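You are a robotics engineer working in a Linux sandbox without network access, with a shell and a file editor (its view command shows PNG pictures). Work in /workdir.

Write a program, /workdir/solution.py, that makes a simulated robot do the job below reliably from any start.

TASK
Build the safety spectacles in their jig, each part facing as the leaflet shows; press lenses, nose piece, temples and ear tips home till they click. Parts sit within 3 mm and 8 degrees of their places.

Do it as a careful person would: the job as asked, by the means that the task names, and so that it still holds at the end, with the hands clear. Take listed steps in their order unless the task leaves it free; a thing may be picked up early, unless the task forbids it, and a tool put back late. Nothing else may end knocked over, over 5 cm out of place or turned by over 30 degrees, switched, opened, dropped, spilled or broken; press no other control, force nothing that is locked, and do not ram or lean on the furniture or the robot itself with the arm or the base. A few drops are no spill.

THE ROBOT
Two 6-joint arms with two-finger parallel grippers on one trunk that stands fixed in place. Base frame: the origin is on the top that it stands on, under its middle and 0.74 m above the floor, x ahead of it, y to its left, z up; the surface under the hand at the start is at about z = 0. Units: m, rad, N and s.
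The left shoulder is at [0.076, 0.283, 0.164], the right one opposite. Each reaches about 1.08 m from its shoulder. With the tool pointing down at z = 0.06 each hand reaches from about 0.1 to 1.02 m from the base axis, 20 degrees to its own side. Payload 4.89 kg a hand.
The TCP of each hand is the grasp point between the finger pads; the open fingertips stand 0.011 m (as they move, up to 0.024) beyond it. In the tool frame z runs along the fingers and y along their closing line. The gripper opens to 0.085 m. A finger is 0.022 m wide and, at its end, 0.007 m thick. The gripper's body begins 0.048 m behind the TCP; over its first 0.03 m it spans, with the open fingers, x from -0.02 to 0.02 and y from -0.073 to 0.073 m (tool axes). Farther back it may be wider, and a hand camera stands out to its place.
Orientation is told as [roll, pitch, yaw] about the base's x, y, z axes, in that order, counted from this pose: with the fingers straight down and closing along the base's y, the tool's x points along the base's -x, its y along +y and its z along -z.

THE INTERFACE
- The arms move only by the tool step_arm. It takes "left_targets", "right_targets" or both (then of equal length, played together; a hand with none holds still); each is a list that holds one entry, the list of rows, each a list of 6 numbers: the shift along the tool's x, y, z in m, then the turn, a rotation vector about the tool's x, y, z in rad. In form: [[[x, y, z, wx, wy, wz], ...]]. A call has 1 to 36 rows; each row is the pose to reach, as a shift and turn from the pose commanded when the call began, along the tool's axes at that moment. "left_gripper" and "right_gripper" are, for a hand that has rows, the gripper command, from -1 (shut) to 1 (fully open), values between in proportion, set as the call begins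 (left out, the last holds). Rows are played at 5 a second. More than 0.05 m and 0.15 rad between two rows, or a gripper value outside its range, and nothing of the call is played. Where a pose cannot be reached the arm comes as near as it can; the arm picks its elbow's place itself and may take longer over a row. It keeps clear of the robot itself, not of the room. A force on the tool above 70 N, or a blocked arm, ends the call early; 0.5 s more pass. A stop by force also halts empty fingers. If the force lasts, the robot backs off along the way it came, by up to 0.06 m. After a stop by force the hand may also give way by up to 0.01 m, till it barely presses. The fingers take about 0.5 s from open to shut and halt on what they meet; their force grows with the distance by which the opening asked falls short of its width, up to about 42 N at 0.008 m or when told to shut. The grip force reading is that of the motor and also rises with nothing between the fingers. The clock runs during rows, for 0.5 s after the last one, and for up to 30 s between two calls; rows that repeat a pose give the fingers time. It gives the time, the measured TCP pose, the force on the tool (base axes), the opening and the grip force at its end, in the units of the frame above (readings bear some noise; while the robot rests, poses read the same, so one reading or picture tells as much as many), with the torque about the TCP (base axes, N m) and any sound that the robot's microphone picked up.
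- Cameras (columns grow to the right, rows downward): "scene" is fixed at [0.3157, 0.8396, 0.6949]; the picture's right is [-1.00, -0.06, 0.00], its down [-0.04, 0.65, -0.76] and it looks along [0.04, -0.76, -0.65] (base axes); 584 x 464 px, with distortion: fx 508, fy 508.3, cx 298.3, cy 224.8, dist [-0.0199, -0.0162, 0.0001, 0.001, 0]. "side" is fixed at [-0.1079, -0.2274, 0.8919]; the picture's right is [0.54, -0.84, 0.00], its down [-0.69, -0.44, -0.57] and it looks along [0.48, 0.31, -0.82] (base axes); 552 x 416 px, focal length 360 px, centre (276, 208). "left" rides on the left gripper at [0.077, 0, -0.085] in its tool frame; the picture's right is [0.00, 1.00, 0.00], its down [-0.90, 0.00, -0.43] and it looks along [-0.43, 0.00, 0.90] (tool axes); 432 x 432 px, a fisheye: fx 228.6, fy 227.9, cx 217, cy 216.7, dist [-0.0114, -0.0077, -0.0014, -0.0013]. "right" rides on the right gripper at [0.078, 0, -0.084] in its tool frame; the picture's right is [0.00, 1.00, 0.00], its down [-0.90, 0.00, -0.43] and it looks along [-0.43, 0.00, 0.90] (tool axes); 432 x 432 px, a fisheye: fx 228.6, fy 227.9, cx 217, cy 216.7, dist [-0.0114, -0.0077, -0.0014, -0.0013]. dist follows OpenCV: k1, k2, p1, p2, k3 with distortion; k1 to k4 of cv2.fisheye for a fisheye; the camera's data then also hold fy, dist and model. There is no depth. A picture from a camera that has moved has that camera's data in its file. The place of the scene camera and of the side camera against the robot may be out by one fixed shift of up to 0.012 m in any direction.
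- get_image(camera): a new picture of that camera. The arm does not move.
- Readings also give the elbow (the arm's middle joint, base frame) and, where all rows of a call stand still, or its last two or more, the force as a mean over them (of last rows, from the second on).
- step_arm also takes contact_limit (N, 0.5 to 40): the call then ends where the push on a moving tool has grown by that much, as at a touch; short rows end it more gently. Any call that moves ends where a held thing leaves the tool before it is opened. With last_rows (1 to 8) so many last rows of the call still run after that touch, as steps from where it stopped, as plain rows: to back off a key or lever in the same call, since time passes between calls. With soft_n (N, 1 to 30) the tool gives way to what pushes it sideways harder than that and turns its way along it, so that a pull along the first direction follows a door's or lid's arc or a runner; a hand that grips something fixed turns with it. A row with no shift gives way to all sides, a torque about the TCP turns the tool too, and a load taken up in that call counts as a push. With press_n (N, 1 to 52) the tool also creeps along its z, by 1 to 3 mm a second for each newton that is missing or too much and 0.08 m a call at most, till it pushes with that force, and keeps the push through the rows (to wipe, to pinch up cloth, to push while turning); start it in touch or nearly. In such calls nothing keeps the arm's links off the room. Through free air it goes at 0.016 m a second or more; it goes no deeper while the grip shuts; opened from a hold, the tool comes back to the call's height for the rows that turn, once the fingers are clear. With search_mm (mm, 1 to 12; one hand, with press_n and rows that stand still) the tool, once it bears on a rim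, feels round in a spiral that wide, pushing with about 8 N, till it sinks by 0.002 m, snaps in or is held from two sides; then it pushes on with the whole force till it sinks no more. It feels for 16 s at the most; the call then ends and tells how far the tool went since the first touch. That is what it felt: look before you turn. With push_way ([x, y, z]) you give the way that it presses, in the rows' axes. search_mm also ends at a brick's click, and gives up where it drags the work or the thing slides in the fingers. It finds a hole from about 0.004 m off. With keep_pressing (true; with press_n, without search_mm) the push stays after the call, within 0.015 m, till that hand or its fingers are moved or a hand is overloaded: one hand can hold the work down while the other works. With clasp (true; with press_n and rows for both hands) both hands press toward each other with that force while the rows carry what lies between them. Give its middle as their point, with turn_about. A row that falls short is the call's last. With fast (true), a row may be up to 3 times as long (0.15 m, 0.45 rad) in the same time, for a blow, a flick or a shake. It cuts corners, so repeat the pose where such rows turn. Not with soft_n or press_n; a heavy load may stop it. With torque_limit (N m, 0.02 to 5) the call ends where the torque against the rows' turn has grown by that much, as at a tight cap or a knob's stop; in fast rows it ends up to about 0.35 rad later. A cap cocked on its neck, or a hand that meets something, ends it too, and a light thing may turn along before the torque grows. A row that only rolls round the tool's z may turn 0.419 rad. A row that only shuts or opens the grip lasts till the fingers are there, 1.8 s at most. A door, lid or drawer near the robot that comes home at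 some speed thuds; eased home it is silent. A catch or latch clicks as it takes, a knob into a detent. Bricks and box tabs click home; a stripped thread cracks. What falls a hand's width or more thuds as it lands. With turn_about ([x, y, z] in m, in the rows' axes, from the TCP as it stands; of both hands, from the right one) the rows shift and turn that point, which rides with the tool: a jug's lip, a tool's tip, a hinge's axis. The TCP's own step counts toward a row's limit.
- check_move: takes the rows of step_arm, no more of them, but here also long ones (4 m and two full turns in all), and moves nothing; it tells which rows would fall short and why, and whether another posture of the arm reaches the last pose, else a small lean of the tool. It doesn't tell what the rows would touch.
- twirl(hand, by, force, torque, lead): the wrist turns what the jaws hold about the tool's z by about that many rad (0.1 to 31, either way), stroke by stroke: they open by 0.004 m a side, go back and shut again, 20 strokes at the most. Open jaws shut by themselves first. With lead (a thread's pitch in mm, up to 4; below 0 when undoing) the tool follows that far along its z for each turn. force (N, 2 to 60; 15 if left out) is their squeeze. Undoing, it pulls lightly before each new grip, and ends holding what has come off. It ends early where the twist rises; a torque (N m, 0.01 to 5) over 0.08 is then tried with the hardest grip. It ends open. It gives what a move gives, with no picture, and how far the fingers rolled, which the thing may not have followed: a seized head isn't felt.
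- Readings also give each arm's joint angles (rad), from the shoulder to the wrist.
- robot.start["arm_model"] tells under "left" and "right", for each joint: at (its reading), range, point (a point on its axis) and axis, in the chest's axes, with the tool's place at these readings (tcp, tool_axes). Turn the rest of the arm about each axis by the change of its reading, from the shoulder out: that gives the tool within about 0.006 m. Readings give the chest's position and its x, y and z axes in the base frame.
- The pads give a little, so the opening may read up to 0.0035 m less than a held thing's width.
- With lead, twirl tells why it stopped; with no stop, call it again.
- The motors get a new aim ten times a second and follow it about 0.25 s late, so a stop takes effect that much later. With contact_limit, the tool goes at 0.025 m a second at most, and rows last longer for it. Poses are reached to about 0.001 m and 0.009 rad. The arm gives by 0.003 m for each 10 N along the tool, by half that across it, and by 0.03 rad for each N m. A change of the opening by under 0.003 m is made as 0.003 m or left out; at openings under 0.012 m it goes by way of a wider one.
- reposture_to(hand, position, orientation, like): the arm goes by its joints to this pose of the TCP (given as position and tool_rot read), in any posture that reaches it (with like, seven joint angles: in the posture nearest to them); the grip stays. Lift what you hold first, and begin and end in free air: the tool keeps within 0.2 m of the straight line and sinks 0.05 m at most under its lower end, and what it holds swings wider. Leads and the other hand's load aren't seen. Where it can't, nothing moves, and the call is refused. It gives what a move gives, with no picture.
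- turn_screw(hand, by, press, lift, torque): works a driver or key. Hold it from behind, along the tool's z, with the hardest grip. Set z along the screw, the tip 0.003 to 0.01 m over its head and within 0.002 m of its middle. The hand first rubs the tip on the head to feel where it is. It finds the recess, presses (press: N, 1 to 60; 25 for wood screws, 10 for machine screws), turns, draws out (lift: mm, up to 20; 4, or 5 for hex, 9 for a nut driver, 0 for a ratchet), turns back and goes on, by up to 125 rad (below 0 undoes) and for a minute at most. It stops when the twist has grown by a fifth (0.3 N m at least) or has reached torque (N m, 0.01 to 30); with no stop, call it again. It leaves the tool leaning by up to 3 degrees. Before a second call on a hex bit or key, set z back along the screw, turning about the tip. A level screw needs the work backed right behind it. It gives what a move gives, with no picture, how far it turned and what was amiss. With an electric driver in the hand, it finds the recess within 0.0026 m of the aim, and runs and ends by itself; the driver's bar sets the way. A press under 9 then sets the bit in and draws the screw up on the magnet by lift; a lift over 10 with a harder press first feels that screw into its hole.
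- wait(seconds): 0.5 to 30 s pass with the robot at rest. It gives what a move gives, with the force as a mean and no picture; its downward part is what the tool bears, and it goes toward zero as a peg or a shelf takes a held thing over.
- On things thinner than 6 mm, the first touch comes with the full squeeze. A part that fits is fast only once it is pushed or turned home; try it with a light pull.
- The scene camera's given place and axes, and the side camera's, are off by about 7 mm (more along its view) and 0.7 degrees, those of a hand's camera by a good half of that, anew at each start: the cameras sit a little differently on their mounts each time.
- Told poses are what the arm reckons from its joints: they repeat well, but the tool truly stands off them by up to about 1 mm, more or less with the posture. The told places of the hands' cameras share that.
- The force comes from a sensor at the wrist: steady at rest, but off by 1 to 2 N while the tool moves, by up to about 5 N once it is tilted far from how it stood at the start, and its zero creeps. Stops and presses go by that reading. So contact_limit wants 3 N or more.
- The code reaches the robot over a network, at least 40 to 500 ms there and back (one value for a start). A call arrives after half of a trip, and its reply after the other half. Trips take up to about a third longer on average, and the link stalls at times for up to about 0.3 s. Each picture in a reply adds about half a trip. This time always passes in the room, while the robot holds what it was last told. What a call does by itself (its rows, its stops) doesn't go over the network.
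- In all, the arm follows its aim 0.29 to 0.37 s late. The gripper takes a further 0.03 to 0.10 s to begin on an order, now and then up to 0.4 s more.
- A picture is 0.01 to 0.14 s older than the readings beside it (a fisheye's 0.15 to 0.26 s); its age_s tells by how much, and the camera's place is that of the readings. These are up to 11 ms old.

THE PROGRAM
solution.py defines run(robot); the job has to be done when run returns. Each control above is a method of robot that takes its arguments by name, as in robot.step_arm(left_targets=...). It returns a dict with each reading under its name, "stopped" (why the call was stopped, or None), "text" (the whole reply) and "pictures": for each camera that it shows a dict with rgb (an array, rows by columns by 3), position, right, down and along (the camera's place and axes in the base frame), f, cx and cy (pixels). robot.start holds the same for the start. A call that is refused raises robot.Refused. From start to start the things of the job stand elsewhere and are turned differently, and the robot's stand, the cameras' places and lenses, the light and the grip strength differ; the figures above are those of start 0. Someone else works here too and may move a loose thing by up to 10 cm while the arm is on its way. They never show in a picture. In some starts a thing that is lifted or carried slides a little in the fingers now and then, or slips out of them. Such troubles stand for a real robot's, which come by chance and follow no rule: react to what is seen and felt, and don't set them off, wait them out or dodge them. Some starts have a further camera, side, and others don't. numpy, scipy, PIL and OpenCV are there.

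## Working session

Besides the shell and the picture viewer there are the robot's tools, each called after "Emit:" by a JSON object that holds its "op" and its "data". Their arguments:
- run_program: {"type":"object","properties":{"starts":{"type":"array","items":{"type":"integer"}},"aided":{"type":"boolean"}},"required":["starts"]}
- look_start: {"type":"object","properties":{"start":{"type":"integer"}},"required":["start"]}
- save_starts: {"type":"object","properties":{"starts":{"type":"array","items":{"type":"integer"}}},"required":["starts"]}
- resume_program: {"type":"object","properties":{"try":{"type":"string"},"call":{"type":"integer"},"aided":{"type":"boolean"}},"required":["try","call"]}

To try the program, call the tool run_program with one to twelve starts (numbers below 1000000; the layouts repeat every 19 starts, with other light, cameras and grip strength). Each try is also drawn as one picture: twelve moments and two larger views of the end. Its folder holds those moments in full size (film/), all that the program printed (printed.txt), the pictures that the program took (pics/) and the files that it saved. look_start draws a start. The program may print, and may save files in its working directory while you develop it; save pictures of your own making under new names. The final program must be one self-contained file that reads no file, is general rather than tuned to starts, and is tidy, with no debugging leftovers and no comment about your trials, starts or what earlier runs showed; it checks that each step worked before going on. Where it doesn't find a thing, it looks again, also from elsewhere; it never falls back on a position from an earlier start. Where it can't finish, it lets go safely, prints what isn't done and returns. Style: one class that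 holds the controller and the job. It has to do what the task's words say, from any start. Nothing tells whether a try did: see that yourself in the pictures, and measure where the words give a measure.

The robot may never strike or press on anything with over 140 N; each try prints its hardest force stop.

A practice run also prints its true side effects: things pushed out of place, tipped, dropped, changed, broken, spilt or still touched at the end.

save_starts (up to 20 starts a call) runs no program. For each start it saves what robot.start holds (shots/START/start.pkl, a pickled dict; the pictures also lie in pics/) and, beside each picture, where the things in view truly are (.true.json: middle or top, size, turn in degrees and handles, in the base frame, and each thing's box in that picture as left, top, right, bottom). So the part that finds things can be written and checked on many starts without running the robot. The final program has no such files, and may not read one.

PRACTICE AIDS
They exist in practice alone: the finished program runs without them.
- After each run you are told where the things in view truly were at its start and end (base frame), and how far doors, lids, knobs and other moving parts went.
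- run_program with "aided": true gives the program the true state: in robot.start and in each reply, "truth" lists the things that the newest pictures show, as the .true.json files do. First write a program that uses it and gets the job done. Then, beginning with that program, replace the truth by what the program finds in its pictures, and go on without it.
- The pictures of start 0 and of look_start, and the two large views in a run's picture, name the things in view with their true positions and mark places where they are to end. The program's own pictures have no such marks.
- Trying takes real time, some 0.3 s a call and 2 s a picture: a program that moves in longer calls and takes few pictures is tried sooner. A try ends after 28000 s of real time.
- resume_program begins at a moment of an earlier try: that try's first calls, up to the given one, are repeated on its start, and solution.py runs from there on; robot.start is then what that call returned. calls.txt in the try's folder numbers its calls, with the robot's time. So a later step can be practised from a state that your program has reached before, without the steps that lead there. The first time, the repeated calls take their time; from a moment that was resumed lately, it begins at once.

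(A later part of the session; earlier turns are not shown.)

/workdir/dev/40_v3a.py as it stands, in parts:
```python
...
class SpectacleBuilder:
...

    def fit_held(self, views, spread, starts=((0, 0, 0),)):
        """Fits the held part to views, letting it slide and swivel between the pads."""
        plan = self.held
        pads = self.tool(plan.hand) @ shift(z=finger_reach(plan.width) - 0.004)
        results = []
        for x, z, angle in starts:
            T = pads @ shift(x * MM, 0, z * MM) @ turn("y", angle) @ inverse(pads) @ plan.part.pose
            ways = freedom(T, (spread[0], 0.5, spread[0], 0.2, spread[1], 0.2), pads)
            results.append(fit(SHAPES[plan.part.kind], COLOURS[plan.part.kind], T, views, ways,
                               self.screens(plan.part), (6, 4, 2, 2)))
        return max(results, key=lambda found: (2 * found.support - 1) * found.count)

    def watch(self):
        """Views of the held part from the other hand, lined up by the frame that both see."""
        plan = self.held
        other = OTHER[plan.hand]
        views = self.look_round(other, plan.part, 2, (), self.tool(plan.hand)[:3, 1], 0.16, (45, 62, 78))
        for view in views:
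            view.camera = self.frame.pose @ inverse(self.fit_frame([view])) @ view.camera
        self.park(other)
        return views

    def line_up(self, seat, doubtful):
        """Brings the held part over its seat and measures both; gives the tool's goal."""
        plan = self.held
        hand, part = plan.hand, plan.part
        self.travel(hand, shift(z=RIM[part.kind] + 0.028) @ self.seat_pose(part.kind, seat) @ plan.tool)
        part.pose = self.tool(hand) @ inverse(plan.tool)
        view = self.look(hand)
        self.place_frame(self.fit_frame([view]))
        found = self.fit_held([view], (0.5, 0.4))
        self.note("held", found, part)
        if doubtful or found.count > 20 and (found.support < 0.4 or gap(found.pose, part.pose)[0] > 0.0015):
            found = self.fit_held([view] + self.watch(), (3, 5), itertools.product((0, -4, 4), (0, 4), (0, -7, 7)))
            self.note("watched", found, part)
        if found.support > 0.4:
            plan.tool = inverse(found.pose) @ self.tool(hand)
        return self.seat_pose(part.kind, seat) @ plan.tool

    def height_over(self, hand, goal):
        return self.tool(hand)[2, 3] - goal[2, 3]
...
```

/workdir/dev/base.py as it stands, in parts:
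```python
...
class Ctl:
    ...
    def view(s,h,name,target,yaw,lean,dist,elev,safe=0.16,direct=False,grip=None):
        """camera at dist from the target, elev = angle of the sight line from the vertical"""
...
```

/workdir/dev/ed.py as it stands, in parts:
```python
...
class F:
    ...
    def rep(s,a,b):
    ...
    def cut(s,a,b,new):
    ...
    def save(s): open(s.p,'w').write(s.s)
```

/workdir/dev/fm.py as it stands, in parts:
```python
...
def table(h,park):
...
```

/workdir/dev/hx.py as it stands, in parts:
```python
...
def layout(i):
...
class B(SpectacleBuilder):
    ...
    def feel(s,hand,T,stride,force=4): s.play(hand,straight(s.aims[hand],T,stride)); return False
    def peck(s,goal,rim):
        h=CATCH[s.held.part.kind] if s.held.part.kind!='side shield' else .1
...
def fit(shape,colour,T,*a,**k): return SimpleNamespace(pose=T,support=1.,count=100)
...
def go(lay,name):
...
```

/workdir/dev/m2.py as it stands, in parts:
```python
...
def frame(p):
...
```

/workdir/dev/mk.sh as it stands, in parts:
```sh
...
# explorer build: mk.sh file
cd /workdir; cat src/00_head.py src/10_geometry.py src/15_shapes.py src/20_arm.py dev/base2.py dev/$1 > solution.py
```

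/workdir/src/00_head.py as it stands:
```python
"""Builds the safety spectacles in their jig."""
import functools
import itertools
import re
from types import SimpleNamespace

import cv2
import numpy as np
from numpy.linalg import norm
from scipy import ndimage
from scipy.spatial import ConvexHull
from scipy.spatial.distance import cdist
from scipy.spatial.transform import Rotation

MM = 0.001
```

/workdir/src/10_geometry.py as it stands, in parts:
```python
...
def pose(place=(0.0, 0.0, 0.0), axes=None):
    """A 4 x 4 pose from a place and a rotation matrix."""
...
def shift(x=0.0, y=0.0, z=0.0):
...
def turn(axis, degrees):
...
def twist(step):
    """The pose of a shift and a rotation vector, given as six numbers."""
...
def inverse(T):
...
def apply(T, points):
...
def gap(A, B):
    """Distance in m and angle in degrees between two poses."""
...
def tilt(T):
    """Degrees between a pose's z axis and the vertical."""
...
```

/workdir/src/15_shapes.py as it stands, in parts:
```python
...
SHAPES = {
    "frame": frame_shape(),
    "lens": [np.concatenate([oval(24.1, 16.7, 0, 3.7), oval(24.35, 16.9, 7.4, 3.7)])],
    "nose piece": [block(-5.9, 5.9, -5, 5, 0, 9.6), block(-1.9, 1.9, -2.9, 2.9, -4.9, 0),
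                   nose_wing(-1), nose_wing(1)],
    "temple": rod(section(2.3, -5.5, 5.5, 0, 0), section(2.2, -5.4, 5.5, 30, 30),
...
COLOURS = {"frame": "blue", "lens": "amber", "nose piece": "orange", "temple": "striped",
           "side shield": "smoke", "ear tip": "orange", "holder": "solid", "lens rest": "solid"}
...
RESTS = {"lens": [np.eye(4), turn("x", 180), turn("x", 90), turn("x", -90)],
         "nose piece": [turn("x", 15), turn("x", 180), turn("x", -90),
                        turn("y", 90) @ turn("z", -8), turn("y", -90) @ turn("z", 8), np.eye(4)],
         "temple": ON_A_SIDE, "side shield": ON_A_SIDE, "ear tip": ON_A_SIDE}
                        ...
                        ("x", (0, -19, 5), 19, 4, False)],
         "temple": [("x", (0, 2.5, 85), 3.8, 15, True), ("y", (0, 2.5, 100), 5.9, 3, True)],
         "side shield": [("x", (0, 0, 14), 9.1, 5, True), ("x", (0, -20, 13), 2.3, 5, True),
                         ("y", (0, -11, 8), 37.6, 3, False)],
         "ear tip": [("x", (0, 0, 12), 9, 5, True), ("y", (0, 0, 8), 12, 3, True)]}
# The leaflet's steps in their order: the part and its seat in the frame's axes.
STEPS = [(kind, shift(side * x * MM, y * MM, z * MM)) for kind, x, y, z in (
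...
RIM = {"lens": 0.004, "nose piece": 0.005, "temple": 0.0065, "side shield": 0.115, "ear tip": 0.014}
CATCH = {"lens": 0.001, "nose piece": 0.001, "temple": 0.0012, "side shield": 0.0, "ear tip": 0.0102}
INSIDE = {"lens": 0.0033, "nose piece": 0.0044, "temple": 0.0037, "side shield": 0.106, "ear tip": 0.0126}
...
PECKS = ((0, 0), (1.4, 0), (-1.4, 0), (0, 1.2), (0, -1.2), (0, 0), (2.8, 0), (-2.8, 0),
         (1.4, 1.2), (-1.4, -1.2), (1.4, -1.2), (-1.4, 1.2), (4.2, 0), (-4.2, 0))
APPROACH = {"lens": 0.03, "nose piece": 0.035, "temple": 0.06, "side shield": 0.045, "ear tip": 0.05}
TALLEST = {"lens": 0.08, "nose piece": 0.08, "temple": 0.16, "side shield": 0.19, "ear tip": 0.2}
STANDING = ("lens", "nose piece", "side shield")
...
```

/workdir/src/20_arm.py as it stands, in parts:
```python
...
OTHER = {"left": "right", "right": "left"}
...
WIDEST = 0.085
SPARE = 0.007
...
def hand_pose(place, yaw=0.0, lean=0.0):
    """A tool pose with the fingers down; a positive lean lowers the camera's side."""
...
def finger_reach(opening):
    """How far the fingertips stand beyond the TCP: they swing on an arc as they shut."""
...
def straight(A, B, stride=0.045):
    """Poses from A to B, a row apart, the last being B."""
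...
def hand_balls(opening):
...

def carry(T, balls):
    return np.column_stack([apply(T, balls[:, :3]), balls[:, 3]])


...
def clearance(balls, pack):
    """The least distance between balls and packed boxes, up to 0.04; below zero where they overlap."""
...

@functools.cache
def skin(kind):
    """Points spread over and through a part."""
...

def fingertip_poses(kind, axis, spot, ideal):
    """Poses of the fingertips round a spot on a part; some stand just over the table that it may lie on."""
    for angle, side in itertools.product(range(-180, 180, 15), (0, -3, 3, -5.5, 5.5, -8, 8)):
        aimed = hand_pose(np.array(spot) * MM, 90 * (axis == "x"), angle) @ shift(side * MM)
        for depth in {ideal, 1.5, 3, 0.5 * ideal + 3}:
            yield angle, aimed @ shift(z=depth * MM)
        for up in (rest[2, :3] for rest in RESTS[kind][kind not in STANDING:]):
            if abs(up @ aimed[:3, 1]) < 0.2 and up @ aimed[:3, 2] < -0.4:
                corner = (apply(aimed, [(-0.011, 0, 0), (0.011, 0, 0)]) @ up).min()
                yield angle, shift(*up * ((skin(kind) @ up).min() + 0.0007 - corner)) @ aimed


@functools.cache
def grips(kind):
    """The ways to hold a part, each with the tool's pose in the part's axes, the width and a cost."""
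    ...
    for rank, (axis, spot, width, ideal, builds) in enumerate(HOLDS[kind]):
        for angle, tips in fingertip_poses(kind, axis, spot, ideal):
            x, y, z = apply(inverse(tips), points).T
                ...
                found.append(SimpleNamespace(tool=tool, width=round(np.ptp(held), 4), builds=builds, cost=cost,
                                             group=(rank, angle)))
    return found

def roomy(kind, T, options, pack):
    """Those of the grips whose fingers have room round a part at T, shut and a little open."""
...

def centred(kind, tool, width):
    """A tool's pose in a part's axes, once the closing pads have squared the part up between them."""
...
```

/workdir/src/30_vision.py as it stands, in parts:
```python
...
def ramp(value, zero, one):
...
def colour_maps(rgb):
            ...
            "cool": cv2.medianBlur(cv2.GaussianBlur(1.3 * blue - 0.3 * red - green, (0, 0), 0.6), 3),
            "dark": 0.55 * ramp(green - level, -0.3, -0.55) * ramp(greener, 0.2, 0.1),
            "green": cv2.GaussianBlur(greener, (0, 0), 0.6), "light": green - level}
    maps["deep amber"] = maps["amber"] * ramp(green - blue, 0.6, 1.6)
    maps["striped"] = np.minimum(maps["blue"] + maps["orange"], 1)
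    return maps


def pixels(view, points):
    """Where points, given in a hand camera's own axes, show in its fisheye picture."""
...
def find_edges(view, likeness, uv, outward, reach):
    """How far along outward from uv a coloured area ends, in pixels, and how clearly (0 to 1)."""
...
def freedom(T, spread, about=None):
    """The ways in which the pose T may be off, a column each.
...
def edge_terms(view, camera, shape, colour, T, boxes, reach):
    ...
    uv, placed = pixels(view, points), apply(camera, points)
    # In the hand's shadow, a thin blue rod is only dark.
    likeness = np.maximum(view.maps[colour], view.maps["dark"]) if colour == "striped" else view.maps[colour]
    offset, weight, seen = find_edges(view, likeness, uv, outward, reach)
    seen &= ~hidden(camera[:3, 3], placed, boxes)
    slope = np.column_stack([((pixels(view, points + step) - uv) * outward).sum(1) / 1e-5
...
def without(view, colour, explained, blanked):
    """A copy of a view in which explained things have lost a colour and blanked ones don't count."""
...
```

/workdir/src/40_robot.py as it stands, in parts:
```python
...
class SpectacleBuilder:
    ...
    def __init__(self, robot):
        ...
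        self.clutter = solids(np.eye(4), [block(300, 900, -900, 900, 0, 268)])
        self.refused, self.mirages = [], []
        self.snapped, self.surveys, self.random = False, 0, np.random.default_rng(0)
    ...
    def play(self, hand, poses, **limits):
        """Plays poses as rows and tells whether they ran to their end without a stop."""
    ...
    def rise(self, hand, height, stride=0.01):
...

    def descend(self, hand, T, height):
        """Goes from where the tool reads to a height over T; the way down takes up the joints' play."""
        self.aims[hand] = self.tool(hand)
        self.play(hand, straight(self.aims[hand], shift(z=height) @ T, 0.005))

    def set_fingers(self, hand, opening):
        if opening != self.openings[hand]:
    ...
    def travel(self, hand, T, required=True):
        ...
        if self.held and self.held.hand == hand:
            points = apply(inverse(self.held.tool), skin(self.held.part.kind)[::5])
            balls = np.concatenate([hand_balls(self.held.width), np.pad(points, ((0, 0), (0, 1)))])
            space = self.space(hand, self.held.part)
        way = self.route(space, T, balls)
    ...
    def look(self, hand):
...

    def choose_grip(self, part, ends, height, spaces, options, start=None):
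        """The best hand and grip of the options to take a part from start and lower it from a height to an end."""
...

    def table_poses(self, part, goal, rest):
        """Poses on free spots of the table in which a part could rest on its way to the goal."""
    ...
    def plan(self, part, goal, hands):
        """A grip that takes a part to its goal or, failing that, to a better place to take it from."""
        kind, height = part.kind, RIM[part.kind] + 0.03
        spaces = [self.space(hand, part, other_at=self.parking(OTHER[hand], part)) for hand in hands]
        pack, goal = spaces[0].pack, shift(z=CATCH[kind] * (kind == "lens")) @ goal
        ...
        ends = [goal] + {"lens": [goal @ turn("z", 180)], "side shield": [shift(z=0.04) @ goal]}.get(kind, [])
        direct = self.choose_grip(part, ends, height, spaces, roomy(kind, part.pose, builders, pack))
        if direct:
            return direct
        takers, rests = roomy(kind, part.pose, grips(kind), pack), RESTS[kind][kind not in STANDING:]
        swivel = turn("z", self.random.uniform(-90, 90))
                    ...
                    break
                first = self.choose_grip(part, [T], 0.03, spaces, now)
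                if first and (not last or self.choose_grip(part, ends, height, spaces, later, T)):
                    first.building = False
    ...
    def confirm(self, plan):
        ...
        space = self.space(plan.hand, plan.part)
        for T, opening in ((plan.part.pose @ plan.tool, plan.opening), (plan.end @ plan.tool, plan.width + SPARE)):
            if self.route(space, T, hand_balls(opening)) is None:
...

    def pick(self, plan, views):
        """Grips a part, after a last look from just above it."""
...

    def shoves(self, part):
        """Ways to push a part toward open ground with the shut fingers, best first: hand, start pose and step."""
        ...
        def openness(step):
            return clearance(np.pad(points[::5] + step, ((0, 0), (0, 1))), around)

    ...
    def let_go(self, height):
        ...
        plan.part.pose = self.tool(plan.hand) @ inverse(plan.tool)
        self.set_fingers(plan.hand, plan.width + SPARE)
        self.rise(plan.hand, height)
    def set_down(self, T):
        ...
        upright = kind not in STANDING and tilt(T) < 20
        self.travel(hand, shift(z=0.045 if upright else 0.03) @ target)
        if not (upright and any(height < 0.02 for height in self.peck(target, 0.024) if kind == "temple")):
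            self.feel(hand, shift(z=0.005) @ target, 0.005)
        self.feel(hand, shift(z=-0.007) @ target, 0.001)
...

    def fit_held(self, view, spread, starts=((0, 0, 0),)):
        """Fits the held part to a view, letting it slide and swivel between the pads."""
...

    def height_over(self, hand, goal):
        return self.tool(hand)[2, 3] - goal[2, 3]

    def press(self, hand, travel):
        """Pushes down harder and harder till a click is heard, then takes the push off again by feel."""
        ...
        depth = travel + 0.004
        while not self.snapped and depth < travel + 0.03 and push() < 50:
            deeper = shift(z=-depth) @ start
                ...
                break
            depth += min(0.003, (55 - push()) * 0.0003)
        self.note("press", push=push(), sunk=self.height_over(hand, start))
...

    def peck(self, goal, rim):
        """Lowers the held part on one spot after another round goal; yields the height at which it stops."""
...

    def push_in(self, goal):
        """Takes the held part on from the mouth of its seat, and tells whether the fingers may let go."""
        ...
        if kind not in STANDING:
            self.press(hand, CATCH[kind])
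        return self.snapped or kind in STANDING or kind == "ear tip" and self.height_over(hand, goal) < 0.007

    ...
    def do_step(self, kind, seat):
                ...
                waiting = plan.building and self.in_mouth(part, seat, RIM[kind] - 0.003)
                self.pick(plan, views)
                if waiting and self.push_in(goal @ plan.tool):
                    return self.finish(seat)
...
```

```bash
cd /workdir/dev; mkdir -p ../src_026; cp ../src/*.py ../src_026/; cat ed.py; cat g1.py; python - <<'E'
from ed import F
F('src/30_vision.py').rep('''            "dark": 0.55 * ramp(green - level, -0.3, -0.55) * ramp(greener, 0.2, 0.1),
''','').rep('''    maps["striped"] = np.minimum(maps["blue"] + maps["orange"], 1)
''','''    maps["striped"] = np.minimum(maps["blue"] + maps["orange"], 1)
    # In shadow a thin blue rod is only a dark line, and in glare it is pale.
    line = cv2.morphologyEx(maps["light"], cv2.MORPH_BLACKHAT, np.ones((7, 7), np.uint8))
    maps["faint"] = np.maximum(maps["striped"], 0.55 * np.maximum(ramp(line, 0.25, 0.6), ramp(maps["cool"], 0.04, 0.2)))
''').rep('''    # In the hand's shadow, a thin blue rod is only dark.
    likeness = np.maximum(view.maps[colour], view.maps["dark"]) if colour == "striped" else view.maps[colour]
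    offset, weight, seen = find_edges(view, likeness, uv, outward, reach)
''','''    offset, weight, seen = find_edges(view, view.maps["faint" if colour == "striped" else colour], uv, outward, reach)
''').save()
E
export OMP_NUM_THREADS=1 OPENBLAS_NUM_THREADS=1; time python th.py temple
```

```text
"""tiny edit helper: f=F('src/..'); f.rep(a,b); f.cut(a,b,new); f.save()"""
class F:
    def __init__(s,p): s.p='/workdir/'+p; s.s=open(s.p).read()
    def rep(s,a,b):
        assert s.s.count(a)==1,(s.s.count(a),a); s.s=s.s.replace(a,b); return s
    def cut(s,a,b,new):
        assert s.s.count(a)==1,(s.s.count(a),a)
        i=s.s.index(a); j=s.s.index(b,i); s.s=s.s[:i]+new+s.s[j:]; return s
    def save(s): open(s.p,'w').write(s.s)
"""which grips have room for each rest on a bare table"""
from lib import *
pack=packed(solids(np.eye(4), [block(-1000, 1200, -1200, 1200, -100, 0)]))
for k in HOLDS:
    t=time.time(); g=grips(k); print(k,len(g),'%.1fs'%(time.time()-t))
    for i,r in enumerate(RESTS[k]):
        T=shift(z=-apply(r,skin(k))[:,2].min())@r
        o=roomy(k,T,g,pack); best={}
        for x in o: best[x.group]=min(best.get(x.group,9),x.cost)
        print('  ',i,len(o),' '.join('%d/%d:%.1f'%(a,b,c) for (a,b),c in sorted(best.items())))
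026_start11:228 there [0.96 0.8  0.   0.  ]
026_start11:237 held 0.72 n 110 [-2.  -0.2  2.1]
026_start11:274 there [0.94 0.84 0.   0.  ]
026_start11:283 held 0.76 n 115 [-1.2 -0.3  2.7]
026_start12:234 there [0.86 0.73 0.   0.  ]
026_start12:243 held 0.80 n 89 [-1.8  0.5  3.6]
026_start12:277 there [0.96 0.77 0.   0.  ]
026_start12:335 there [0.97 0.77 0.   0.  ]
026_start12:344 held 0.85 n 90 [-1.2  0.1  3. ]
026_start14:215 there [0.88 0.8  0.   0.  ]
026_start14:265 there [0.88 0.84 0.   0.  ]
026_start14:314 there [0.85 0.78 0.   0.  ]
026_start14:363 there [0.84 0.79 0.   0.  ]
026_start14:412 there [0.86 0.76 0.   0.  ]
026_start15:210 there [0.84 0.78 0.   0.  ]
026_start15:219 held 0.87 n 93 [-1.  -0.   3.2]
026_start15:252 there [0.95 0.78 0.   0.  ]
026_start15:261 held 0.91 n 95 [-1.  -0.2  2.3]
026_start20:219 there [0.95 0.8  0.   0.  ]
026_start20:228 held 0.77 n 90 [0.1 1.1 2.3]
026_start20:285 there [0.97 0.77 0.   0.  ]
026_start20:294 held 0.83 n 90 [-0.2  1.   2.3]
026_start20:380 there [0.95 0.78 0.   0.  ]
026_start20:389 held 0.81 n 91 [-0.   1.   1.7]
026_start20:430 there [0.94 0.78 0.   0.  ]
026_start20:439 held 0.78 n 91 [0.5 1.  2.6]
026_start22:238 there [0.79 0.58 0.   0.  ]
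026_start22:340 there [0.9  0.76 0.   0.  ]
026_start22:397 there [0.22 0.   0.37 0.04]
026_start22:453 there [0.92 0.59 0.   0.  ]
026_start22:463 held 0.72 n 135 [-1.1 -1.1  3. ]
026_start22:499 there [0.82 0.78 0.   0.  ]
026_start22:508 held 0.75 n 134 [-1.4 -0.8  2.5]
026_start4:243 there [0.95 0.76 0.   0.  ]
026_start4:252 held 0.86 n 89 [-1.  -0.2  2.2]
026_start4:289 there [0.96 0.79 0.   0.  ]
026_start4:298 held 0.82 n 93 [-1.1 -1.6  2.1]
026_start5:219 there [0.91 0.   0.   0.  ]
026_start5:228 held 0.83 n 89 [ 2.1  0.9 22.3]
026_start5:274 there [0.94 0.   0.   0.  ]
026_start5:283 held 0.82 n 92 [0.9 1.1 2.5]
026_start6:215 there [1. 0. 0. 0.]
026_start6:224 held 0.74 n 95 [-0.   0.8  4.2]
026_start6:256 there [0.91 0.   0.   0.  ]
026_start6:265 held 0.77 n 90 [-0.6  1.3 26.6]
026_start7:221 there [0.92 0.79 0.   0.  ]
026_start7:270 there [0.88 0.86 0.   0.  ]
026_start7:322 there [0.9  0.87 0.   0.  ]
026_start7:374 there [0.86 0.82 0.   0.  ]
026_start7:426 there [0.9  0.86 0.   0.  ]
026_start8:220 there [0.92 0.8  0.   0.  ]
026_start8:229 held 0.76 n 118 [1.1 0.3 2.6]
026_start8:262 there [0.94 0.78 0.   0.  ]
026_start8:271 held 0.79 n 123 [ 0.6 -0.7  3. ]
026_start9:238 there [0.86 0.   0.   0.79]
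026_start9:247 held 0.71 n 103 [-0.1 -0.3  3. ]
026_start9:280 there [0.88 0.   0.   0.36]
026_start9:289 held 0.77 n 101 [ 0.6 -0.4  2.6]
real	0m7.444s
user	0m12.132s
sys	0m0.776s
```

```bash
cd /workdir/dev; python - <<'E'
from ed import F
F('src/15_shapes.py').rep('''         "temple": [("x", (0, 2.5, 85), 3.8, 15, True), ("y", (0, 2.5, 100), 5.9, 3, True)],
         "side shield": [("x", (0, 0, 14), 9.1, 5, True), ("x", (0, -20, 13), 2.3, 5, True),
                         ("y", (0, -11, 8), 37.6, 3, False)],
''','''         "temple": [("x", (0, 2.5, 85), 3.8, 15, True), ("y", (0, 2.5, 100), 5.9, 3, True),
                    ("y", (0, 0, 17), 10.9, 3, False), ("y", (0, 1, 58), 9, 3, False)],
         "side shield": [("x", (0, 0, 14), 9.1, 5, True), ("x", (0, -20, 13), 2.3, 5, True),
                         ("y", (0, 0, 15), 15.4, 3, False), ("z", (0, 3, 12), 24, 3, False)],
''').rep('''# The leaflet's steps in''','''CLOSING = {"x": turn("z", 90), "y": np.eye(4), "z": turn("x", 90)}
# How far over the table the fingertips stop by a part that lies on it: just over it, or over a shield's wing.
FLOORS = {"side shield": (0.0007, 0.0061)}
# The leaflet's steps in''').rep('''"temple": 0.06, "side shield": 0.045, "ear tip": 0.05}''','''"temple": 0.07, "side shield": 0.045, "ear tip": 0.05}
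# How far a part can slide down between the pads and still be held.
SAG = {"lens": 0.0, "nose piece": 0.0, "temple": 0.025, "side shield": 0.0, "ear tip": 0.0}''').save()
F('src/20_arm.py').cut('def fingertip_poses','@functools.cache\ndef grips','''def fingertip_poses(kind, axis, spot, ideal):
    """Poses of the fingertips round a spot on a part, and whether they stand just over what it lies on."""
    for angle, side in itertools.product(range(-180, 180, 15), (0, -3, 3, -5.5, 5.5, -8, 8)):
        aimed = pose(np.array(spot) * MM) @ CLOSING[axis] @ hand_pose((0, 0, 0), 0, angle) @ shift(side * MM)
        for depth in {ideal, 1.5, 3, 0.5 * ideal + 3}:
            yield angle, aimed @ shift(z=depth * MM), False
        for rest, floor in itertools.product(RESTS[kind][kind not in STANDING:], FLOORS.get(kind, (0.0007,))):
            up = rest[2, :3]
            if abs(up @ aimed[:3, 1]) < 0.2 and up @ aimed[:3, 2] < -0.4:
                corner = (apply(aimed, [(-0.011, 0, 0), (0.011, 0, 0)]) @ up).min()
                yield angle, shift(*up * ((skin(kind) @ up).min() + floor - corner)) @ aimed, True


''').rep('for angle, tips in fingertip','for angle, tips, low in fingertip').rep('''                                             group=(rank, angle)))''','''                                             group=(rank, angle), low=low))''').save()
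E
python g1.py
```

```text
lens 1365 0.3s
   0 237 0/-60:1.5 0/-45:1.3 0/-30:1.1 0/-15:0.4 0/0:0.2 0/15:0.4 0/30:1.1 0/45:1.3 0/60:1.5 1/-60:1.9 1/-45:1.9 1/-30:1.5 1/-15:0.9 1/0:0.7 1/15:0.9 1/30:1.6 1/45:1.8 1/60:1.9
   1 114 0/-180:0.7 0/-165:1.7 0/-150:2.4 0/-135:2.9 0/-120:2.9 0/120:3.0 0/135:2.8 0/150:2.4 0/165:1.7 1/-180:1.2 1/-165:2.2 1/-150:2.9 1/-135:3.3 1/-120:3.4 1/120:3.4 1/135:3.3 1/150:2.9 1/165:2.3
   2 270 1/-150:0.6 1/-135:0.5 1/-120:0.5 1/-105:0.5 1/-90:0.5 1/-75:0.5 1/-60:0.5 1/-45:0.6 1/-30:0.7
   3 275 1/30:0.7 1/45:0.6 1/60:0.6 1/75:0.5 1/90:0.5 1/105:0.5 1/120:0.5 1/135:0.5 1/150:0.6
nose piece 2067 0.3s
   0 325 0/-75:0.1 0/-60:0.1 0/-45:0.1 0/-30:0.2 0/-15:0.4 0/0:0.0 0/15:0.4 0/30:0.4 0/45:0.5 1/-45:3.4 1/-30:3.3 1/-15:2.2 1/0:1.0 1/15:2.2 1/30:3.3 1/45:3.4 2/-75:2.2 2/-60:2.2 2/-45:2.0 2/-30:1.6 2/-15:1.1 2/0:1.5 2/15:2.0 2/30:2.2 2/45:2.3
   1 240 0/-180:0.1 0/-165:1.3 0/-150:1.8 0/-135:2.0 0/-120:2.3 0/135:2.0 0/150:1.7 0/165:1.1 1/-180:0.5 1/-165:0.9 1/-150:1.5 1/-135:1.7 1/-120:1.6 1/120:1.6 1/135:1.7 1/150:1.5 1/165:0.9 2/-180:1.1 2/-165:1.7 2/-150:2.2 2/-135:2.5 2/-120:2.6 2/120:2.5 2/135:2.4 2/150:2.1 2/165:1.6
   2 350 2/30:1.2 2/45:1.2 2/60:1.1 2/75:1.1 2/90:1.2 2/105:1.0 2/120:1.1 2/135:1.1 2/150:1.3
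   3 51 1/30:1.5 1/45:1.5 1/60:1.5 1/75:1.0 1/90:0.6 1/105:1.0 1/120:1.5 1/135:1.5 1/150:1.6
   4 51 1/-150:1.5 1/-135:1.5 1/-120:1.5 1/-105:1.0 1/-90:0.6 1/-75:1.0 1/-60:1.5 1/-45:1.5 1/-30:1.5
   5 641 0/-60:0.1 0/-45:0.1 0/-30:0.2 0/-15:0.4 0/0:0.0 0/15:0.4 0/30:0.4 0/45:0.5 0/60:1.2 1/-60:0.7 1/-45:0.7 1/-30:0.6 1/-15:0.6 1/0:0.6 1/15:0.6 1/30:0.6 1/45:0.7 1/60:0.8 2/-60:1.2 2/-45:1.2 2/-30:1.1 2/-15:1.1 2/0:1.1 2/15:1.1 2/30:1.2 2/45:1.3 2/60:1.2
temple 2406 0.4s
   0 1337 0/-90:0.0 0/-75:0.0 0/-60:0.0 0/-45:0.0 0/-30:0.0 0/-15:0.0 0/0:0.0 0/15:0.0 0/30:0.0 0/45:0.0 0/60:0.0 0/75:0.0 0/90:0.0 1/-90:0.9 1/-75:0.6 1/-60:0.6 1/-45:0.6 1/-30:0.5 1/-15:0.5 1/0:0.5 1/15:0.5 1/30:0.5 1/45:0.6 1/60:0.6 1/75:0.6 1/90:0.6 2/-90:1.8 2/-75:1.1 2/-60:1.2 2/-45:1.1 2/-30:1.0 2/-15:1.1 2/0:1.0 2/15:1.0 2/30:1.1 2/45:1.1 2/60:1.2 2/75:1.1 2/90:1.6 3/-90:1.9 3/-75:1.6 3/-60:1.6 3/-45:1.6 3/-30:1.6 3/-15:1.5 3/0:1.5 3/15:1.6 3/30:1.5 3/45:1.6 3/60:1.6 3/75:1.6 3/90:1.8
   1 209 1/30:3.9 1/45:3.6 1/60:3.3 1/75:2.5 1/90:1.2 1/105:2.3 1/120:3.1 1/135:3.4 1/150:3.4 2/30:4.1 2/45:3.9 2/60:3.1 2/75:2.6 2/90:1.6 2/105:3.0 2/120:3.8 2/135:4.2 2/150:4.5 3/30:4.7 3/45:4.8 3/60:4.1 3/75:3.5 3/90:2.1 3/105:3.3 3/120:4.0 3/135:4.7 3/150:4.4
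   2 205 1/-150:4.0 1/-135:3.7 1/-120:2.9 1/-105:2.1 1/-90:1.2 1/-75:2.2 1/-60:3.2 1/-45:3.3 1/-30:3.5 2/-150:4.4 2/-135:4.0 2/-120:3.7 2/-105:2.8 2/-90:1.6 2/-75:3.1 2/-60:3.3 2/-45:4.2 2/-30:4.6 3/-150:4.6 3/-135:4.5 3/-120:4.1 3/-105:3.4 3/-90:2.2 3/-75:3.5 3/-60:4.2 3/-45:4.8 3/-30:4.7
side shield 1689 0.4s
   0 496 0/-60:0.1 0/-45:0.1 0/-30:0.1 0/-15:0.1 0/0:0.0 0/15:0.0 0/30:0.0 0/45:0.0 0/60:0.0 1/-30:1.5 1/-15:0.7 1/0:0.5 1/15:0.5 1/30:0.5 1/45:0.5 1/60:0.6 2/-60:4.9 2/-45:5.5 2/-30:5.5 2/30:5.5 2/45:5.5 2/60:4.5
   1 155 2/30:5.5 2/45:5.5 2/60:4.5 2/75:4.0 2/90:2.7 2/105:4.2 2/120:4.7 2/135:5.5 2/150:5.3 3/30:2.6 3/45:3.2 3/60:2.6 3/75:2.1 3/90:1.8 3/105:2.2 3/120:2.6 3/135:3.0 3/150:2.6
   2 151 2/-150:5.3 2/-135:5.5 2/-120:4.7 2/-105:4.2 2/-90:2.7 2/-75:4.2 2/-60:4.9 2/-45:5.5 2/-30:5.5 3/-150:2.6 3/-135:3.0 3/-120:2.6 3/-105:2.2 3/-90:1.8 3/-75:2.1 3/-60:2.6 3/-45:3.2 3/-30:2.6
ear tip 1105 0.2s
   0 228 0/-90:1.1 0/-75:0.2 0/-60:0.2 0/-45:0.1 0/-30:0.0 0/-15:0.0 0/0:0.0 0/15:0.0 0/30:0.0 0/45:0.0 0/60:0.2 0/75:0.2 0/90:1.1 1/-60:2.7 1/-30:2.8 1/30:2.8 1/60:2.7
   1 75 1/30:2.3 1/45:2.3 1/60:1.8 1/75:1.2 1/90:0.6 1/105:1.3 1/120:1.8 1/135:2.1 1/150:2.1 1/165:1.6
   2 75 1/-165:1.6 1/-150:2.1 1/-135:2.1 1/-120:1.8 1/-105:1.3 1/-90:0.6 1/-75:1.2 1/-60:1.8 1/-45:2.3 1/-30:2.3
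```

```bash
cd /workdir/dev; python - <<'E'
from ed import F
F('src/20_arm.py').rep('''and whether they stand just over what it lies on."""''','''and the way up of those that stand just over the table."""''').rep('''shift(z=depth * MM), False''','''shift(z=depth * MM), np.zeros(3)''').rep('''@ aimed, True''','''@ aimed, up''').rep('tips, low in','tips, up in').rep('low=low','up=up').cut('def centred(','zzzz','') if 0 else None
f=F('src/20_arm.py').rep('''and whether they stand just over what it lies on."""''','''and the way up for those that stand just over the table."""''').rep('''shift(z=depth * MM), False''','''shift(z=depth * MM), np.zeros(3)''').rep('''@ aimed, True''','''@ aimed, up''').rep('tips, low in','tips, up in').rep('low=low','up=up')
f.s=f.s[:f.s.index('def centred(')]+'''def wide_enough(kind, T, grip, spare):
    """An opening at which the fingers pass straight up and down by a part at T."""
    opening, up = grip.width + spare, (T @ grip.tool)[2, :3]
    x, y, z = (apply(inverse(grip.tool), skin(kind)) - np.arange(0, 0.05, 0.004)[:, None, None] * up).T
    met = (np.abs(x) < 0.011) & (np.abs(y) > opening / 2 - 0.001) & (z < finger_reach(opening))
    return min(grip.width + 5 * SPARE, WIDEST) if met.any() else opening


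def centred(tool, planned, width):
    """A tool's pose in a part's axes, once the closing pads have squared the part up between them."""
    T, pad = inverse(tool), shift(z=finger_reach(width) - 0.004)
    square = twist([0, 0, 0, *np.cross((T @ planned)[:3, 1], (0, 1, 0))])
    T = pad @ square @ inverse(pad) @ T
    return inverse(shift(y=-(T @ planned @ pad)[1, 3]) @ T)
'''
f.save()
f=F('src/40_robot.py')
f.rep('self.refused, self.mirages = [], []','self.refused, self.mirages, self.doubted = [], [], np.eye(4)')
f.cut('    def descend(self','    def set_fingers','''    def descend(self, hand, T, height):
        """Feels its way from where the tool reads to a height over T, which takes up the joints' play."""
        self.aims[hand] = self.tool(hand)
        return self.feel(hand, shift(z=height) @ T, 0.004)

''')
f.rep('''            points = apply(inverse(self.held.tool), skin(self.held.part.kind)[::5])
            balls = np.concatenate([hand_balls(self.held.width), np.pad(points, ((0, 0), (0, 1)))])
''','''            kind = self.held.part.kind
            points = apply(inverse(self.held.tool), skin(kind)[::5])
            sagged = points - SAG[kind] * T[2, :3]
            balls = np.concatenate([hand_balls(self.held.width), specks(points), specks(sagged)])
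''')
f.rep('clearance(np.pad(points[::5] + step, ((0, 0), (0, 1))), around)','clearance(specks(points[::5] + step), around)')
f.cut('    def choose_grip(','    def table_poses','''    def choose_grip(self, part, start, ends, height, spaces, options):
        """The best hand and grip of the options to take a part from start and lower it from a height to an end."""
        def cost(option):
            grip, roll, spare, end = option
            return (grip.cost + roll / 900 - 100 * spare + gap(start, end)[1] / 900 + 5 * (end - ends[0])[2, 3]
                    + sum(((180 - tilt(T @ grip.tool)) / 40) ** 2 for T in (start, end)))

        failures = collections.Counter()
        for option in sorted(itertools.product(options, (0, 180), (2 * SPARE, SPARE), ends), key=cost):
            grip, roll, spare, end = option
            tool, short = grip.tool @ turn("z", roll), (end - ends[0])[2, 3]
            for space in spaces:
                key = space.hand, grip.group, roll, spare, id(end)
                if failures[key] < 3:
                    opening, release = (wide_enough(part.kind, T, grip, extra) for T, extra in ((start, spare), (end, SPARE)))
                    if (self.passable(space, start @ tool, opening, APPROACH[part.kind])
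                            and self.passable(space, end @ tool, release, height - short)):
                        return SimpleNamespace(
                            hand=space.hand, part=part, tool=tool, width=grip.width, opening=opening, release=release,
                            end=end, short=short, low=start[2, :3] @ grip.up > 0.9, cost=cost(option), building=True)
                    failures[key] += 1
        return None

''')
f.rep('''        kind, height = part.kind, RIM[part.kind] + 0.03
''','''        kind, start = part.kind, shift(z=0.0012) @ part.pose
        height = RIM[kind] + SAG[kind] + 0.03
''')
f.rep('direct = self.choose_grip(part, ends, height, spaces, roomy(kind, part.pose, builders, pack))','direct = self.choose_grip(part, start, ends, height, spaces, roomy(kind, start, builders, pack))')
f.rep('takers, rests = roomy(kind, part.pose, grips(kind), pack)','takers, rests = roomy(kind, start, grips(kind), pack)')
f.rep('first = self.choose_grip(part, [T], 0.03, spaces, now)','first = self.choose_grip(part, start, [T], 0.03, spaces, now)')
f.rep('self.choose_grip(part, ends, height, spaces, later, T)','self.choose_grip(part, T, ends, height, spaces, later)')
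f.rep('(plan.end @ plan.tool, plan.width + SPARE)','(plan.end @ plan.tool, plan.release)')
f.cut('    def pick(self','    def shoves(','''    def last_look(self, plan, views):
        """Takes the hand over a part and checks that it still lies as in the views; a doubt counts once for a place."""
        part, before = plan.part, plan.part.pose
        self.travel(plan.hand, shift(z=APPROACH[part.kind]) @ before @ plan.tool)
        view = self.look(plan.hand)
        there = fit(SHAPES[part.kind], COLOURS[part.kind], before, [view], freedom(before, (1.5, 1.5, 0.5, 1, 1, 2)),
                    self.screens(part), (4, 2))
        self.note("there", there, part)
        if there.count <= 20 or there.support > (0.15 if part.kind == "side shield" else 0.35):
            self.refine(part, views + [view])
        elif gap(self.doubted, before)[0] > 0.003:
            self.doubted = before
            self.forget(part)
            raise RuntimeError(f"the {part.kind} has moved")

    def pick(self, plan):
        """Lowers the open fingers round a part, down to the table if it lies flat, and grips it."""
        hand, part = plan.hand, plan.part
        target, height = part.pose @ plan.tool, APPROACH[part.kind]
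        plan.idle = self.force(hand)
        if self.descend(hand, target, 0.002 + 0.002 * plan.low) or self.feel(hand, shift(z=-0.003 * plan.low) @ target, 0.001):
            if self.height_over(hand, target) > 0.002:
                self.rise(hand, height)
                raise RuntimeError(f"the fingers met something by the {part.kind}")
        self.set_fingers(hand, 0.0)
        width = self.reading[hand + "_width"]
        self.note("grip", width=width, height=self.height_over(hand, target))
        if abs(width - plan.width) > min(0.003, 0.5 * plan.width):
            self.set_fingers(hand, plan.opening)
            self.rise(hand, height)
            raise RuntimeError(f"the grip on the {part.kind} missed")
        plan.tool, plan.origin = centred(inverse(part.pose) @ self.tool(hand), plan.tool, plan.width), part.pose
        self.held = plan

    def lift(self):
        """Lifts the gripped part; if it sticks, it is lowered again and let go."""
        plan = self.held
        hand, kind, start = plan.hand, plan.part.kind, self.aims[plan.hand]
        self.rise(hand, 0.035, 0.006)
        if plan.idle - self.force(hand) > 2.7:
            self.feel(hand, start, 0.002, 10)
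            self.let_go(APPROACH[kind])
            raise RuntimeError(f"the {kind} did not come along freely")
        if APPROACH[kind] > 0.035:
            self.rise(hand, APPROACH[kind] - 0.035)

''')
f.rep('self.set_fingers(plan.hand, plan.width + SPARE)','self.set_fingers(plan.hand, plan.release)')
f.rep('''        self.travel(hand, shift(z=0.045 if upright else 0.03) @ target)
        if not (upright and any(height < 0.02 for height in self.peck(target, 0.024) if kind == "temple")):
''','''        self.travel(hand, shift(z=(0.045 if upright else 0.03) + SAG[kind]) @ target)
        if not (upright and kind == "temple" and any(height < 0.02 for height in self.peck(target, 0.024, PECKS))):
''')
f.cut('    def fit_held(self','    def height_over','''    def fit_held(self, views, spread, starts=((0, 0, 0),)):
        """Fits the held part to views, letting it slide and swivel between the pads.

        Each start is so many mm aside, mm down and degrees round from where the part was gripped.
        """
        plan = self.held
        kind, pads = plan.part.kind, self.tool(plan.hand) @ shift(z=finger_reach(plan.width) - 0.004)
        akin = [thing for thing in self.all_of(kind) if thing is not plan.part]
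        views, results = [without(view, COLOURS[kind], (), akin) for view in views], []
        down = -MM * pads[2, :3] * (1, 0, 1)
        for aside, drop, angle in starts:
            T = pads @ pose(drop * down + aside * np.cross((0, 1, 0), down)) @ turn("y", angle) @ inverse(pads) @ plan.part.pose
            ways = freedom(T, (spread[0], 0.5, spread[0], 0.2, spread[1], 0.2), pads)
            results.append(fit(SHAPES[kind], COLOURS[kind], T, views, ways, self.screens(plan.part), (6, 4, 2, 2)))
        return max(results, key=lambda found: (2 * found.support - 1) * found.count)

    def hover(self, seat):
        """Brings the held part over its seat."""
        plan = self.held
        kind = plan.part.kind
        self.travel(plan.hand, shift(z=RIM[kind] + max(0.028, SAG[kind] + 0.02)) @ self.seat_pose(kind, seat) @ plan.tool)
        plan.part.pose = self.tool(plan.hand) @ inverse(plan.tool)

    def watch(self, seat):
        """Measures from the side, with the other hand's camera, how the held part sits between the pads."""
        plan = self.held
        self.hover(seat)
        watcher, tool = OTHER[plan.hand], self.tool(plan.hand)
        views = self.look_round(watcher, plan.part, 2, (), tool[:3, 1], 0.17, (50, 65))
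        if views:
            agreement = shift(*(self.frame.pose - self.fit_frame(views))[:3, 3])
            for view in views:
                view.camera = agreement @ view.camera
            drops = range(-8, 33, 8) if SAG[plan.part.kind] else (-4, 0, 4)
            found = self.fit_held(views, (4, 5), itertools.product((0,), drops, range(-24, 25, 8)))
            self.note("watch", found, plan.part)
            if found.support > 0.4:
                plan.tool = inverse(found.pose) @ tool
        self.park(watcher)

    def line_up(self, seat):
        """Measures the held part and the frame under it with the hand's own camera; gives the tool's goal."""
        plan = self.held
        hand, part = plan.hand, plan.part
        self.hover(seat)
        views = [self.look(hand)]
        self.place_frame(self.fit_frame(views))
        steady = self.fit_held(views, (0.15, 0.15) if part.kind == "lens" else (0.5, 0.4))
        slid = self.fit_held(views, (3, 5), itertools.product((0, -4, 4), (0, 4), (0, -7, 7)))
        self.note("held", steady, part)
        self.note("slid", slid, part)
        found = slid if slid.support > steady.support + 0.15 else steady
        if found.support > 0.4:
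            plan.tool = inverse(found.pose) @ self.tool(hand)
        return self.seat_pose(part.kind, seat) @ plan.tool

''')
f.rep('def press(self, hand, travel):','def press(self, hand, travel, most=50):').rep('and push() < 50:','and push() < most:').rep('(55 - push())','(most + 5 - push())')
f.cut('    def peck(self','    def push_in','''    def peck(self, goal, rim, spots):
        """Lowers the held part on one spot after another round goal; yields the height at which it stops."""
        hand, highest = self.held.hand, rim
        along = goal[:3, 1] * [1, 1, 0] / norm(goal[:2, 1])
        for number, (u, v) in enumerate(spots):
            spot = shift(*(u * np.cross(along, (0, 0, 1)) + v * along) * MM) @ goal
            if number:
                above = shift(z=highest + 0.004) @ spot
                self.play(hand, straight(self.aims[hand], shift(z=(above - self.aims[hand])[2, 3]) @ self.aims[hand],
                                         0.003) + [above] * 2)
            if number or not self.descend(hand, goal, rim + 0.004):
                self.feel(hand, shift(z=rim - 0.012) @ spot, 0.001)
            self.note("peck", u=u * MM, v=v * MM, height=self.height_over(hand, goal))
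            highest = max(highest, self.height_over(hand, goal))
            yield self.height_over(hand, goal)

    def find_mouth(self, goal, spots, limit):
        """Feels for the mouth of its seat with the held part; gives up at a touch more than limit over the rim."""
        kind, highest = self.held.part.kind, 0.0
        mouth = shift(*self.frame.pose[:3, 1] * 0.0026 * (kind == "side shield")) @ goal
        for height in self.peck(mouth, RIM[kind], spots):
            if self.snapped or height < max(INSIDE[kind], highest - 0.003):
                return True
            if height > RIM[kind] + limit:
                break
            highest = max(highest, height)
        return False

    def insert(self, seat):
        """Takes the held part home, by sight and by touch; the other hand helps to look if that fails."""
        hand, kind = self.held.hand, self.held.part.kind
        for attempt, (count, limit, force) in enumerate(((7, 0.008, 35), (12, 0.008, 50), (len(PECKS), 0.04, 50))):
            if attempt:
                self.watch(seat)
            goal = self.line_up(seat)
            if self.find_mouth(goal, PECKS[:count], limit) and self.push_in(goal, force):
                return self.finish(seat)
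            self.rise(hand, 0.02, 0.003)
        raise RuntimeError(f"the {kind} does not go in")

''')
f.rep('def push_in(self, goal):','def push_in(self, goal, force=50):').rep('''            self.press(hand, CATCH[kind])
''','''            self.press(hand, CATCH[kind], force)
''')
f.rep('''                self.pick(plan, views)
''','''                self.last_look(plan, views)
                self.pick(plan)
''')
f.save()
F('src/00_head.py').rep('import functools','import collections\nimport functools').save()
F('src/20_arm.py').rep('def carry(T, balls):','''def specks(points):
    """Points as balls of no size."""
    return np.pad(points, ((0, 0), (0, 1)))


def carry(T, balls):''').save()
F('src/15_shapes.py').rep('''(1.4, -1.2), (-1.4, 1.2), (4.2, 0), (-4.2, 0))''','''(1.4, -1.2), (-1.4, 1.2), (4.2, 0), (-4.2, 0), (0, 2.4), (0, -2.4))''').save()
F('dev/hx.py').rep('def peck(s,goal,rim):','def peck(s,goal,rim,spots):').save()
E
export OMP_NUM_THREADS=1 OPENBLAS_NUM_THREADS=1; (python hx.py 0 1 2 3 4 5 6 7 8 9 > /tmp/h1 2>&1 & python hx.py 10 11 12 13 14 15 16 17 18 > /tmp/h2 2>&1; wait); cat /tmp/h1 /tmp/h2 | cut -c1-260
```

```text
Still running in the background as job /tmp/bash_jobs.1000/b8222f651a3e (pid 2213).
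```

```bash
cat /tmp/h1 /tmp/h2 | cut -c1-260
```

```text
0 OK  9 rows 2030 calls 318 pics 71 cpu 62 lens:l0/0 lens:l0/0 nose:l15/0 temp:l0/0 temp:l0/0 side:l0/0^ side:r0/0^ ear :l0/0 ear :r0/0
1 OK  9 rows 2041 calls 324 pics 71 cpu 65 lens:l0/0 lens:l0/0 nose:r15/0 temp:r0/0 temp:r0/0 side:l0/0^ side:l0/0^ ear :r0/0 ear :r0/0
2 OK  9 rows 2034 calls 319 pics 71 cpu 43 lens:l0/0 lens:l0/0 nose:l15/0 temp:r0/0 temp:r0/0 side:l0/0^ side:l0/0^ ear :r0/0 ear :r0/0
3 OK  9 rows 1992 calls 318 pics 71 cpu 54 lens:l0/0 lens:l0/0 nose:l15/0 temp:r0/0 temp:r0/0 side:l0/0^ side:l15/15^ ear :r0/0 ear :r0/0
4 OK  9 rows 2828 calls 408 pics 82 cpu 171 lens:r0/0 lens:r0/0 nose:l15/0 temp:l0/0 temp:r0/0 side:r15/14(VIA) side:l30/59(VIA) side:l0/0^ side:l0/0^ ear :r0/0 ear :l0/0
5 OK  9 rows 2515 calls 394 pics 82 cpu 108 lens:l0/0 lens:r0/0 nose:l15/0 temp:r0/0 temp:r0/0 side:r0/0(VIA) side:r30/59(VIA) side:l0/0^ side:r0/0^ ear :r0/0 ear :l0/0
6 OK  9 rows 2196 calls 356 pics 79 cpu 61 lens:l0/0 lens:l0/0 nose:l15/0 temp:r0/0 temp:r0/0 side:l0/0^ side:r0/0(VIA) side:r29/59(VIA) side:r0/0^ ear :r0/0 ear :r0/0
10 OK  9 rows 2135 calls 342 pics 75 cpu 59 lens:l0/0 lens:l0/0 nose:l15/0 temp:l0/0 temp:r0/0 side:l30/59(VIA) side:l0/0^ side:r0/0^ ear :r0/0 ear :r0/0
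11 BAD 9 rows 2775 calls 445 pics 103 cpu 224 lens:l0/0 lens:l0/0 nose:l0/15 temp:r0/0 temp:r0/0 side:l0/0^ ####no grip takes the side shield to its seat side:l30/30 ear :r0/0 ear :l15/15
12 OK  9 rows 2143 calls 346 pics 75 cpu 59 lens:l0/0 lens:l0/0 nose:l0/15 temp:r0/0 temp:r0/0 side:r0/0^ side:r30/30(VIA) side:l0/0^ ear :l0/0 ear :r0/0
13 OK  9 rows 2402 calls 371 pics 80 cpu 137 lens:l0/0 lens:l0/0 nose:l15/0 temp:l0/0 temp:r0/0 side:l15/15^ side:l0/0^ ear :l0/0 ear :r0/0
14 OK  9 rows 2151 calls 337 pics 74 cpu 85 lens:l0/0 lens:l0/0 nose:l15/0 temp:r0/0 temp:r0/0 side:l0/0^ side:l0/0^ ear :l0/0 ear :l15/15
```

```bash
cd /workdir/dev; tail -n 3 /tmp/h1 | cut -c1-260; tail -n 4 /tmp/h2 | cut -c1-260; export OMP_NUM_THREADS=1 OPENBLAS_NUM_THREADS=1; python - <<'E' 2>&1 | tail -32 | cut -c1-150
import cProfile,pstats,sys
sys.argv=['x']
import hx
cProfile.run('hx.go(hx.layout(1),"1")','/tmp/prof')
pstats.Stats('/tmp/prof').sort_stats('cumtime').print_stats(25)
E
```

```text
7 OK  9 rows 2516 calls 374 pics 80 cpu 130 lens:l0/0 lens:l0/0 nose:r15/0 temp:l0/0 temp:r0/0 side:l0/0^ side:l0/0^ ear :r0/0 ear :r0/0
8 OK  9 rows 2165 calls 337 pics 74 cpu 77 lens:l0/0 lens:l0/0 nose:r15/0 temp:r0/0 temp:r0/0 side:l0/0^ side:r15/15^ ear :l15/15 ear :l0/0
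9 OK  9 rows 2235 calls 340 pics 74 cpu 66 lens:l0/0 lens:l0/0 nose:r15/0 temp:r0/0 temp:r0/0 side:l0/0^ side:l15/15^ ear :r0/0 ear :r15/15
15 OK  9 rows 2161 calls 335 pics 74 cpu 87 lens:l0/0 lens:l0/0 nose:l15/0 temp:r0/0 temp:r0/0 side:l0/0^ side:l0/0^ ear :l45/45 ear :l15/15
16 OK  9 rows 2251 calls 342 pics 74 cpu 67 lens:l0/0 lens:l0/0 nose:r15/0 temp:l0/0 temp:r0/0 side:l0/0^ side:l0/0^ ear :r0/0 ear :r0/0
17 OK  9 rows 2113 calls 329 pics 71 cpu 52 lens:l0/0 lens:r0/0 nose:r15/0 temp:r0/0 temp:r0/0 side:l0/0^ side:r0/0^ ear :l0/0 ear :l15/15
18 OK  9 rows 2237 calls 348 pics 77 cpu 75 lens:l0/0 lens:l0/0 nose:r15/0 temp:r0/0 temp:r0/0 side:l0/0^ side:l0/0^ ear :r0/0 ear :r0/0

   Ordered by: cumulative time
   List reduced from 417 to 25 due to restriction <25>

   ncalls  tottime  percall  cumtime  percall filename:lineno(function)
        1    0.000    0.000   67.691   67.691 {built-in method builtins.exec}
        1    0.000    0.000   67.691   67.691 <string>:1(<module>)
        1    0.000    0.000   67.689   67.689 /workdir/dev/hx.py:76(go)
        1    0.000    0.000   67.687   67.687 /workdir/src/40_robot.py:881(build)
        9    0.001    0.000   62.907    6.990 /workdir/src/40_robot.py:827(do_step)
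    29005    0.052    0.000   37.665    0.001 {built-in method builtins.all}
      103    0.006    0.000   34.624    0.336 /workdir/src/40_robot.py:125(route)
  139/127    0.000    0.000   33.641    0.265 {built-in method builtins.next}
      205    0.001    0.000   33.641    0.164 /workdir/src/40_robot.py:162(<genexpr>)
      205    0.001    0.000   33.249    0.162 /workdir/src/40_robot.py:161(<genexpr>)
      271    0.053    0.000   33.248    0.123 /workdir/src/40_robot.py:143(ways)
      768    0.041    0.000   33.137    0.043 /workdir/src/40_robot.py:134(through)
     7031    0.443    0.000   31.122    0.004 /workdir/src/40_robot.py:113(room)
       19    0.004    0.000   23.241    1.223 /workdir/src/40_robot.py:478(plan)
     5672    0.076    0.000   22.605    0.004 /workdir/src/40_robot.py:140(<genexpr>)
       10    0.001    0.000   21.122    2.112 /workdir/src/40_robot.py:504(confirm)
    13912   10.028    0.001   20.853    0.001 /workdir/src/20_arm.py:172(apart)
       15    0.069    0.005   17.756    1.184 /workdir/src/40_robot.py:233(look_round)
    50854    6.178    0.000   16.359    0.000 /workdir/src/20_arm.py:163(clearance)
       38    0.156    0.004   14.062    0.370 /workdir/src/20_arm.py:232(roomy)
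       83    0.002    0.000   14.062    0.169 /workdir/src/40_robot.py:172(travel)
    47119    0.199    0.000   13.458    0.000 /workdir/src/20_arm.py:235(<genexpr>)
       11    0.001    0.000   13.244    1.204 /workdir/src/40_robot.py:388(examine)
   778779   10.756    0.000   10.756    0.000 {method 'reduce' of 'numpy.ufunc' objects}
```

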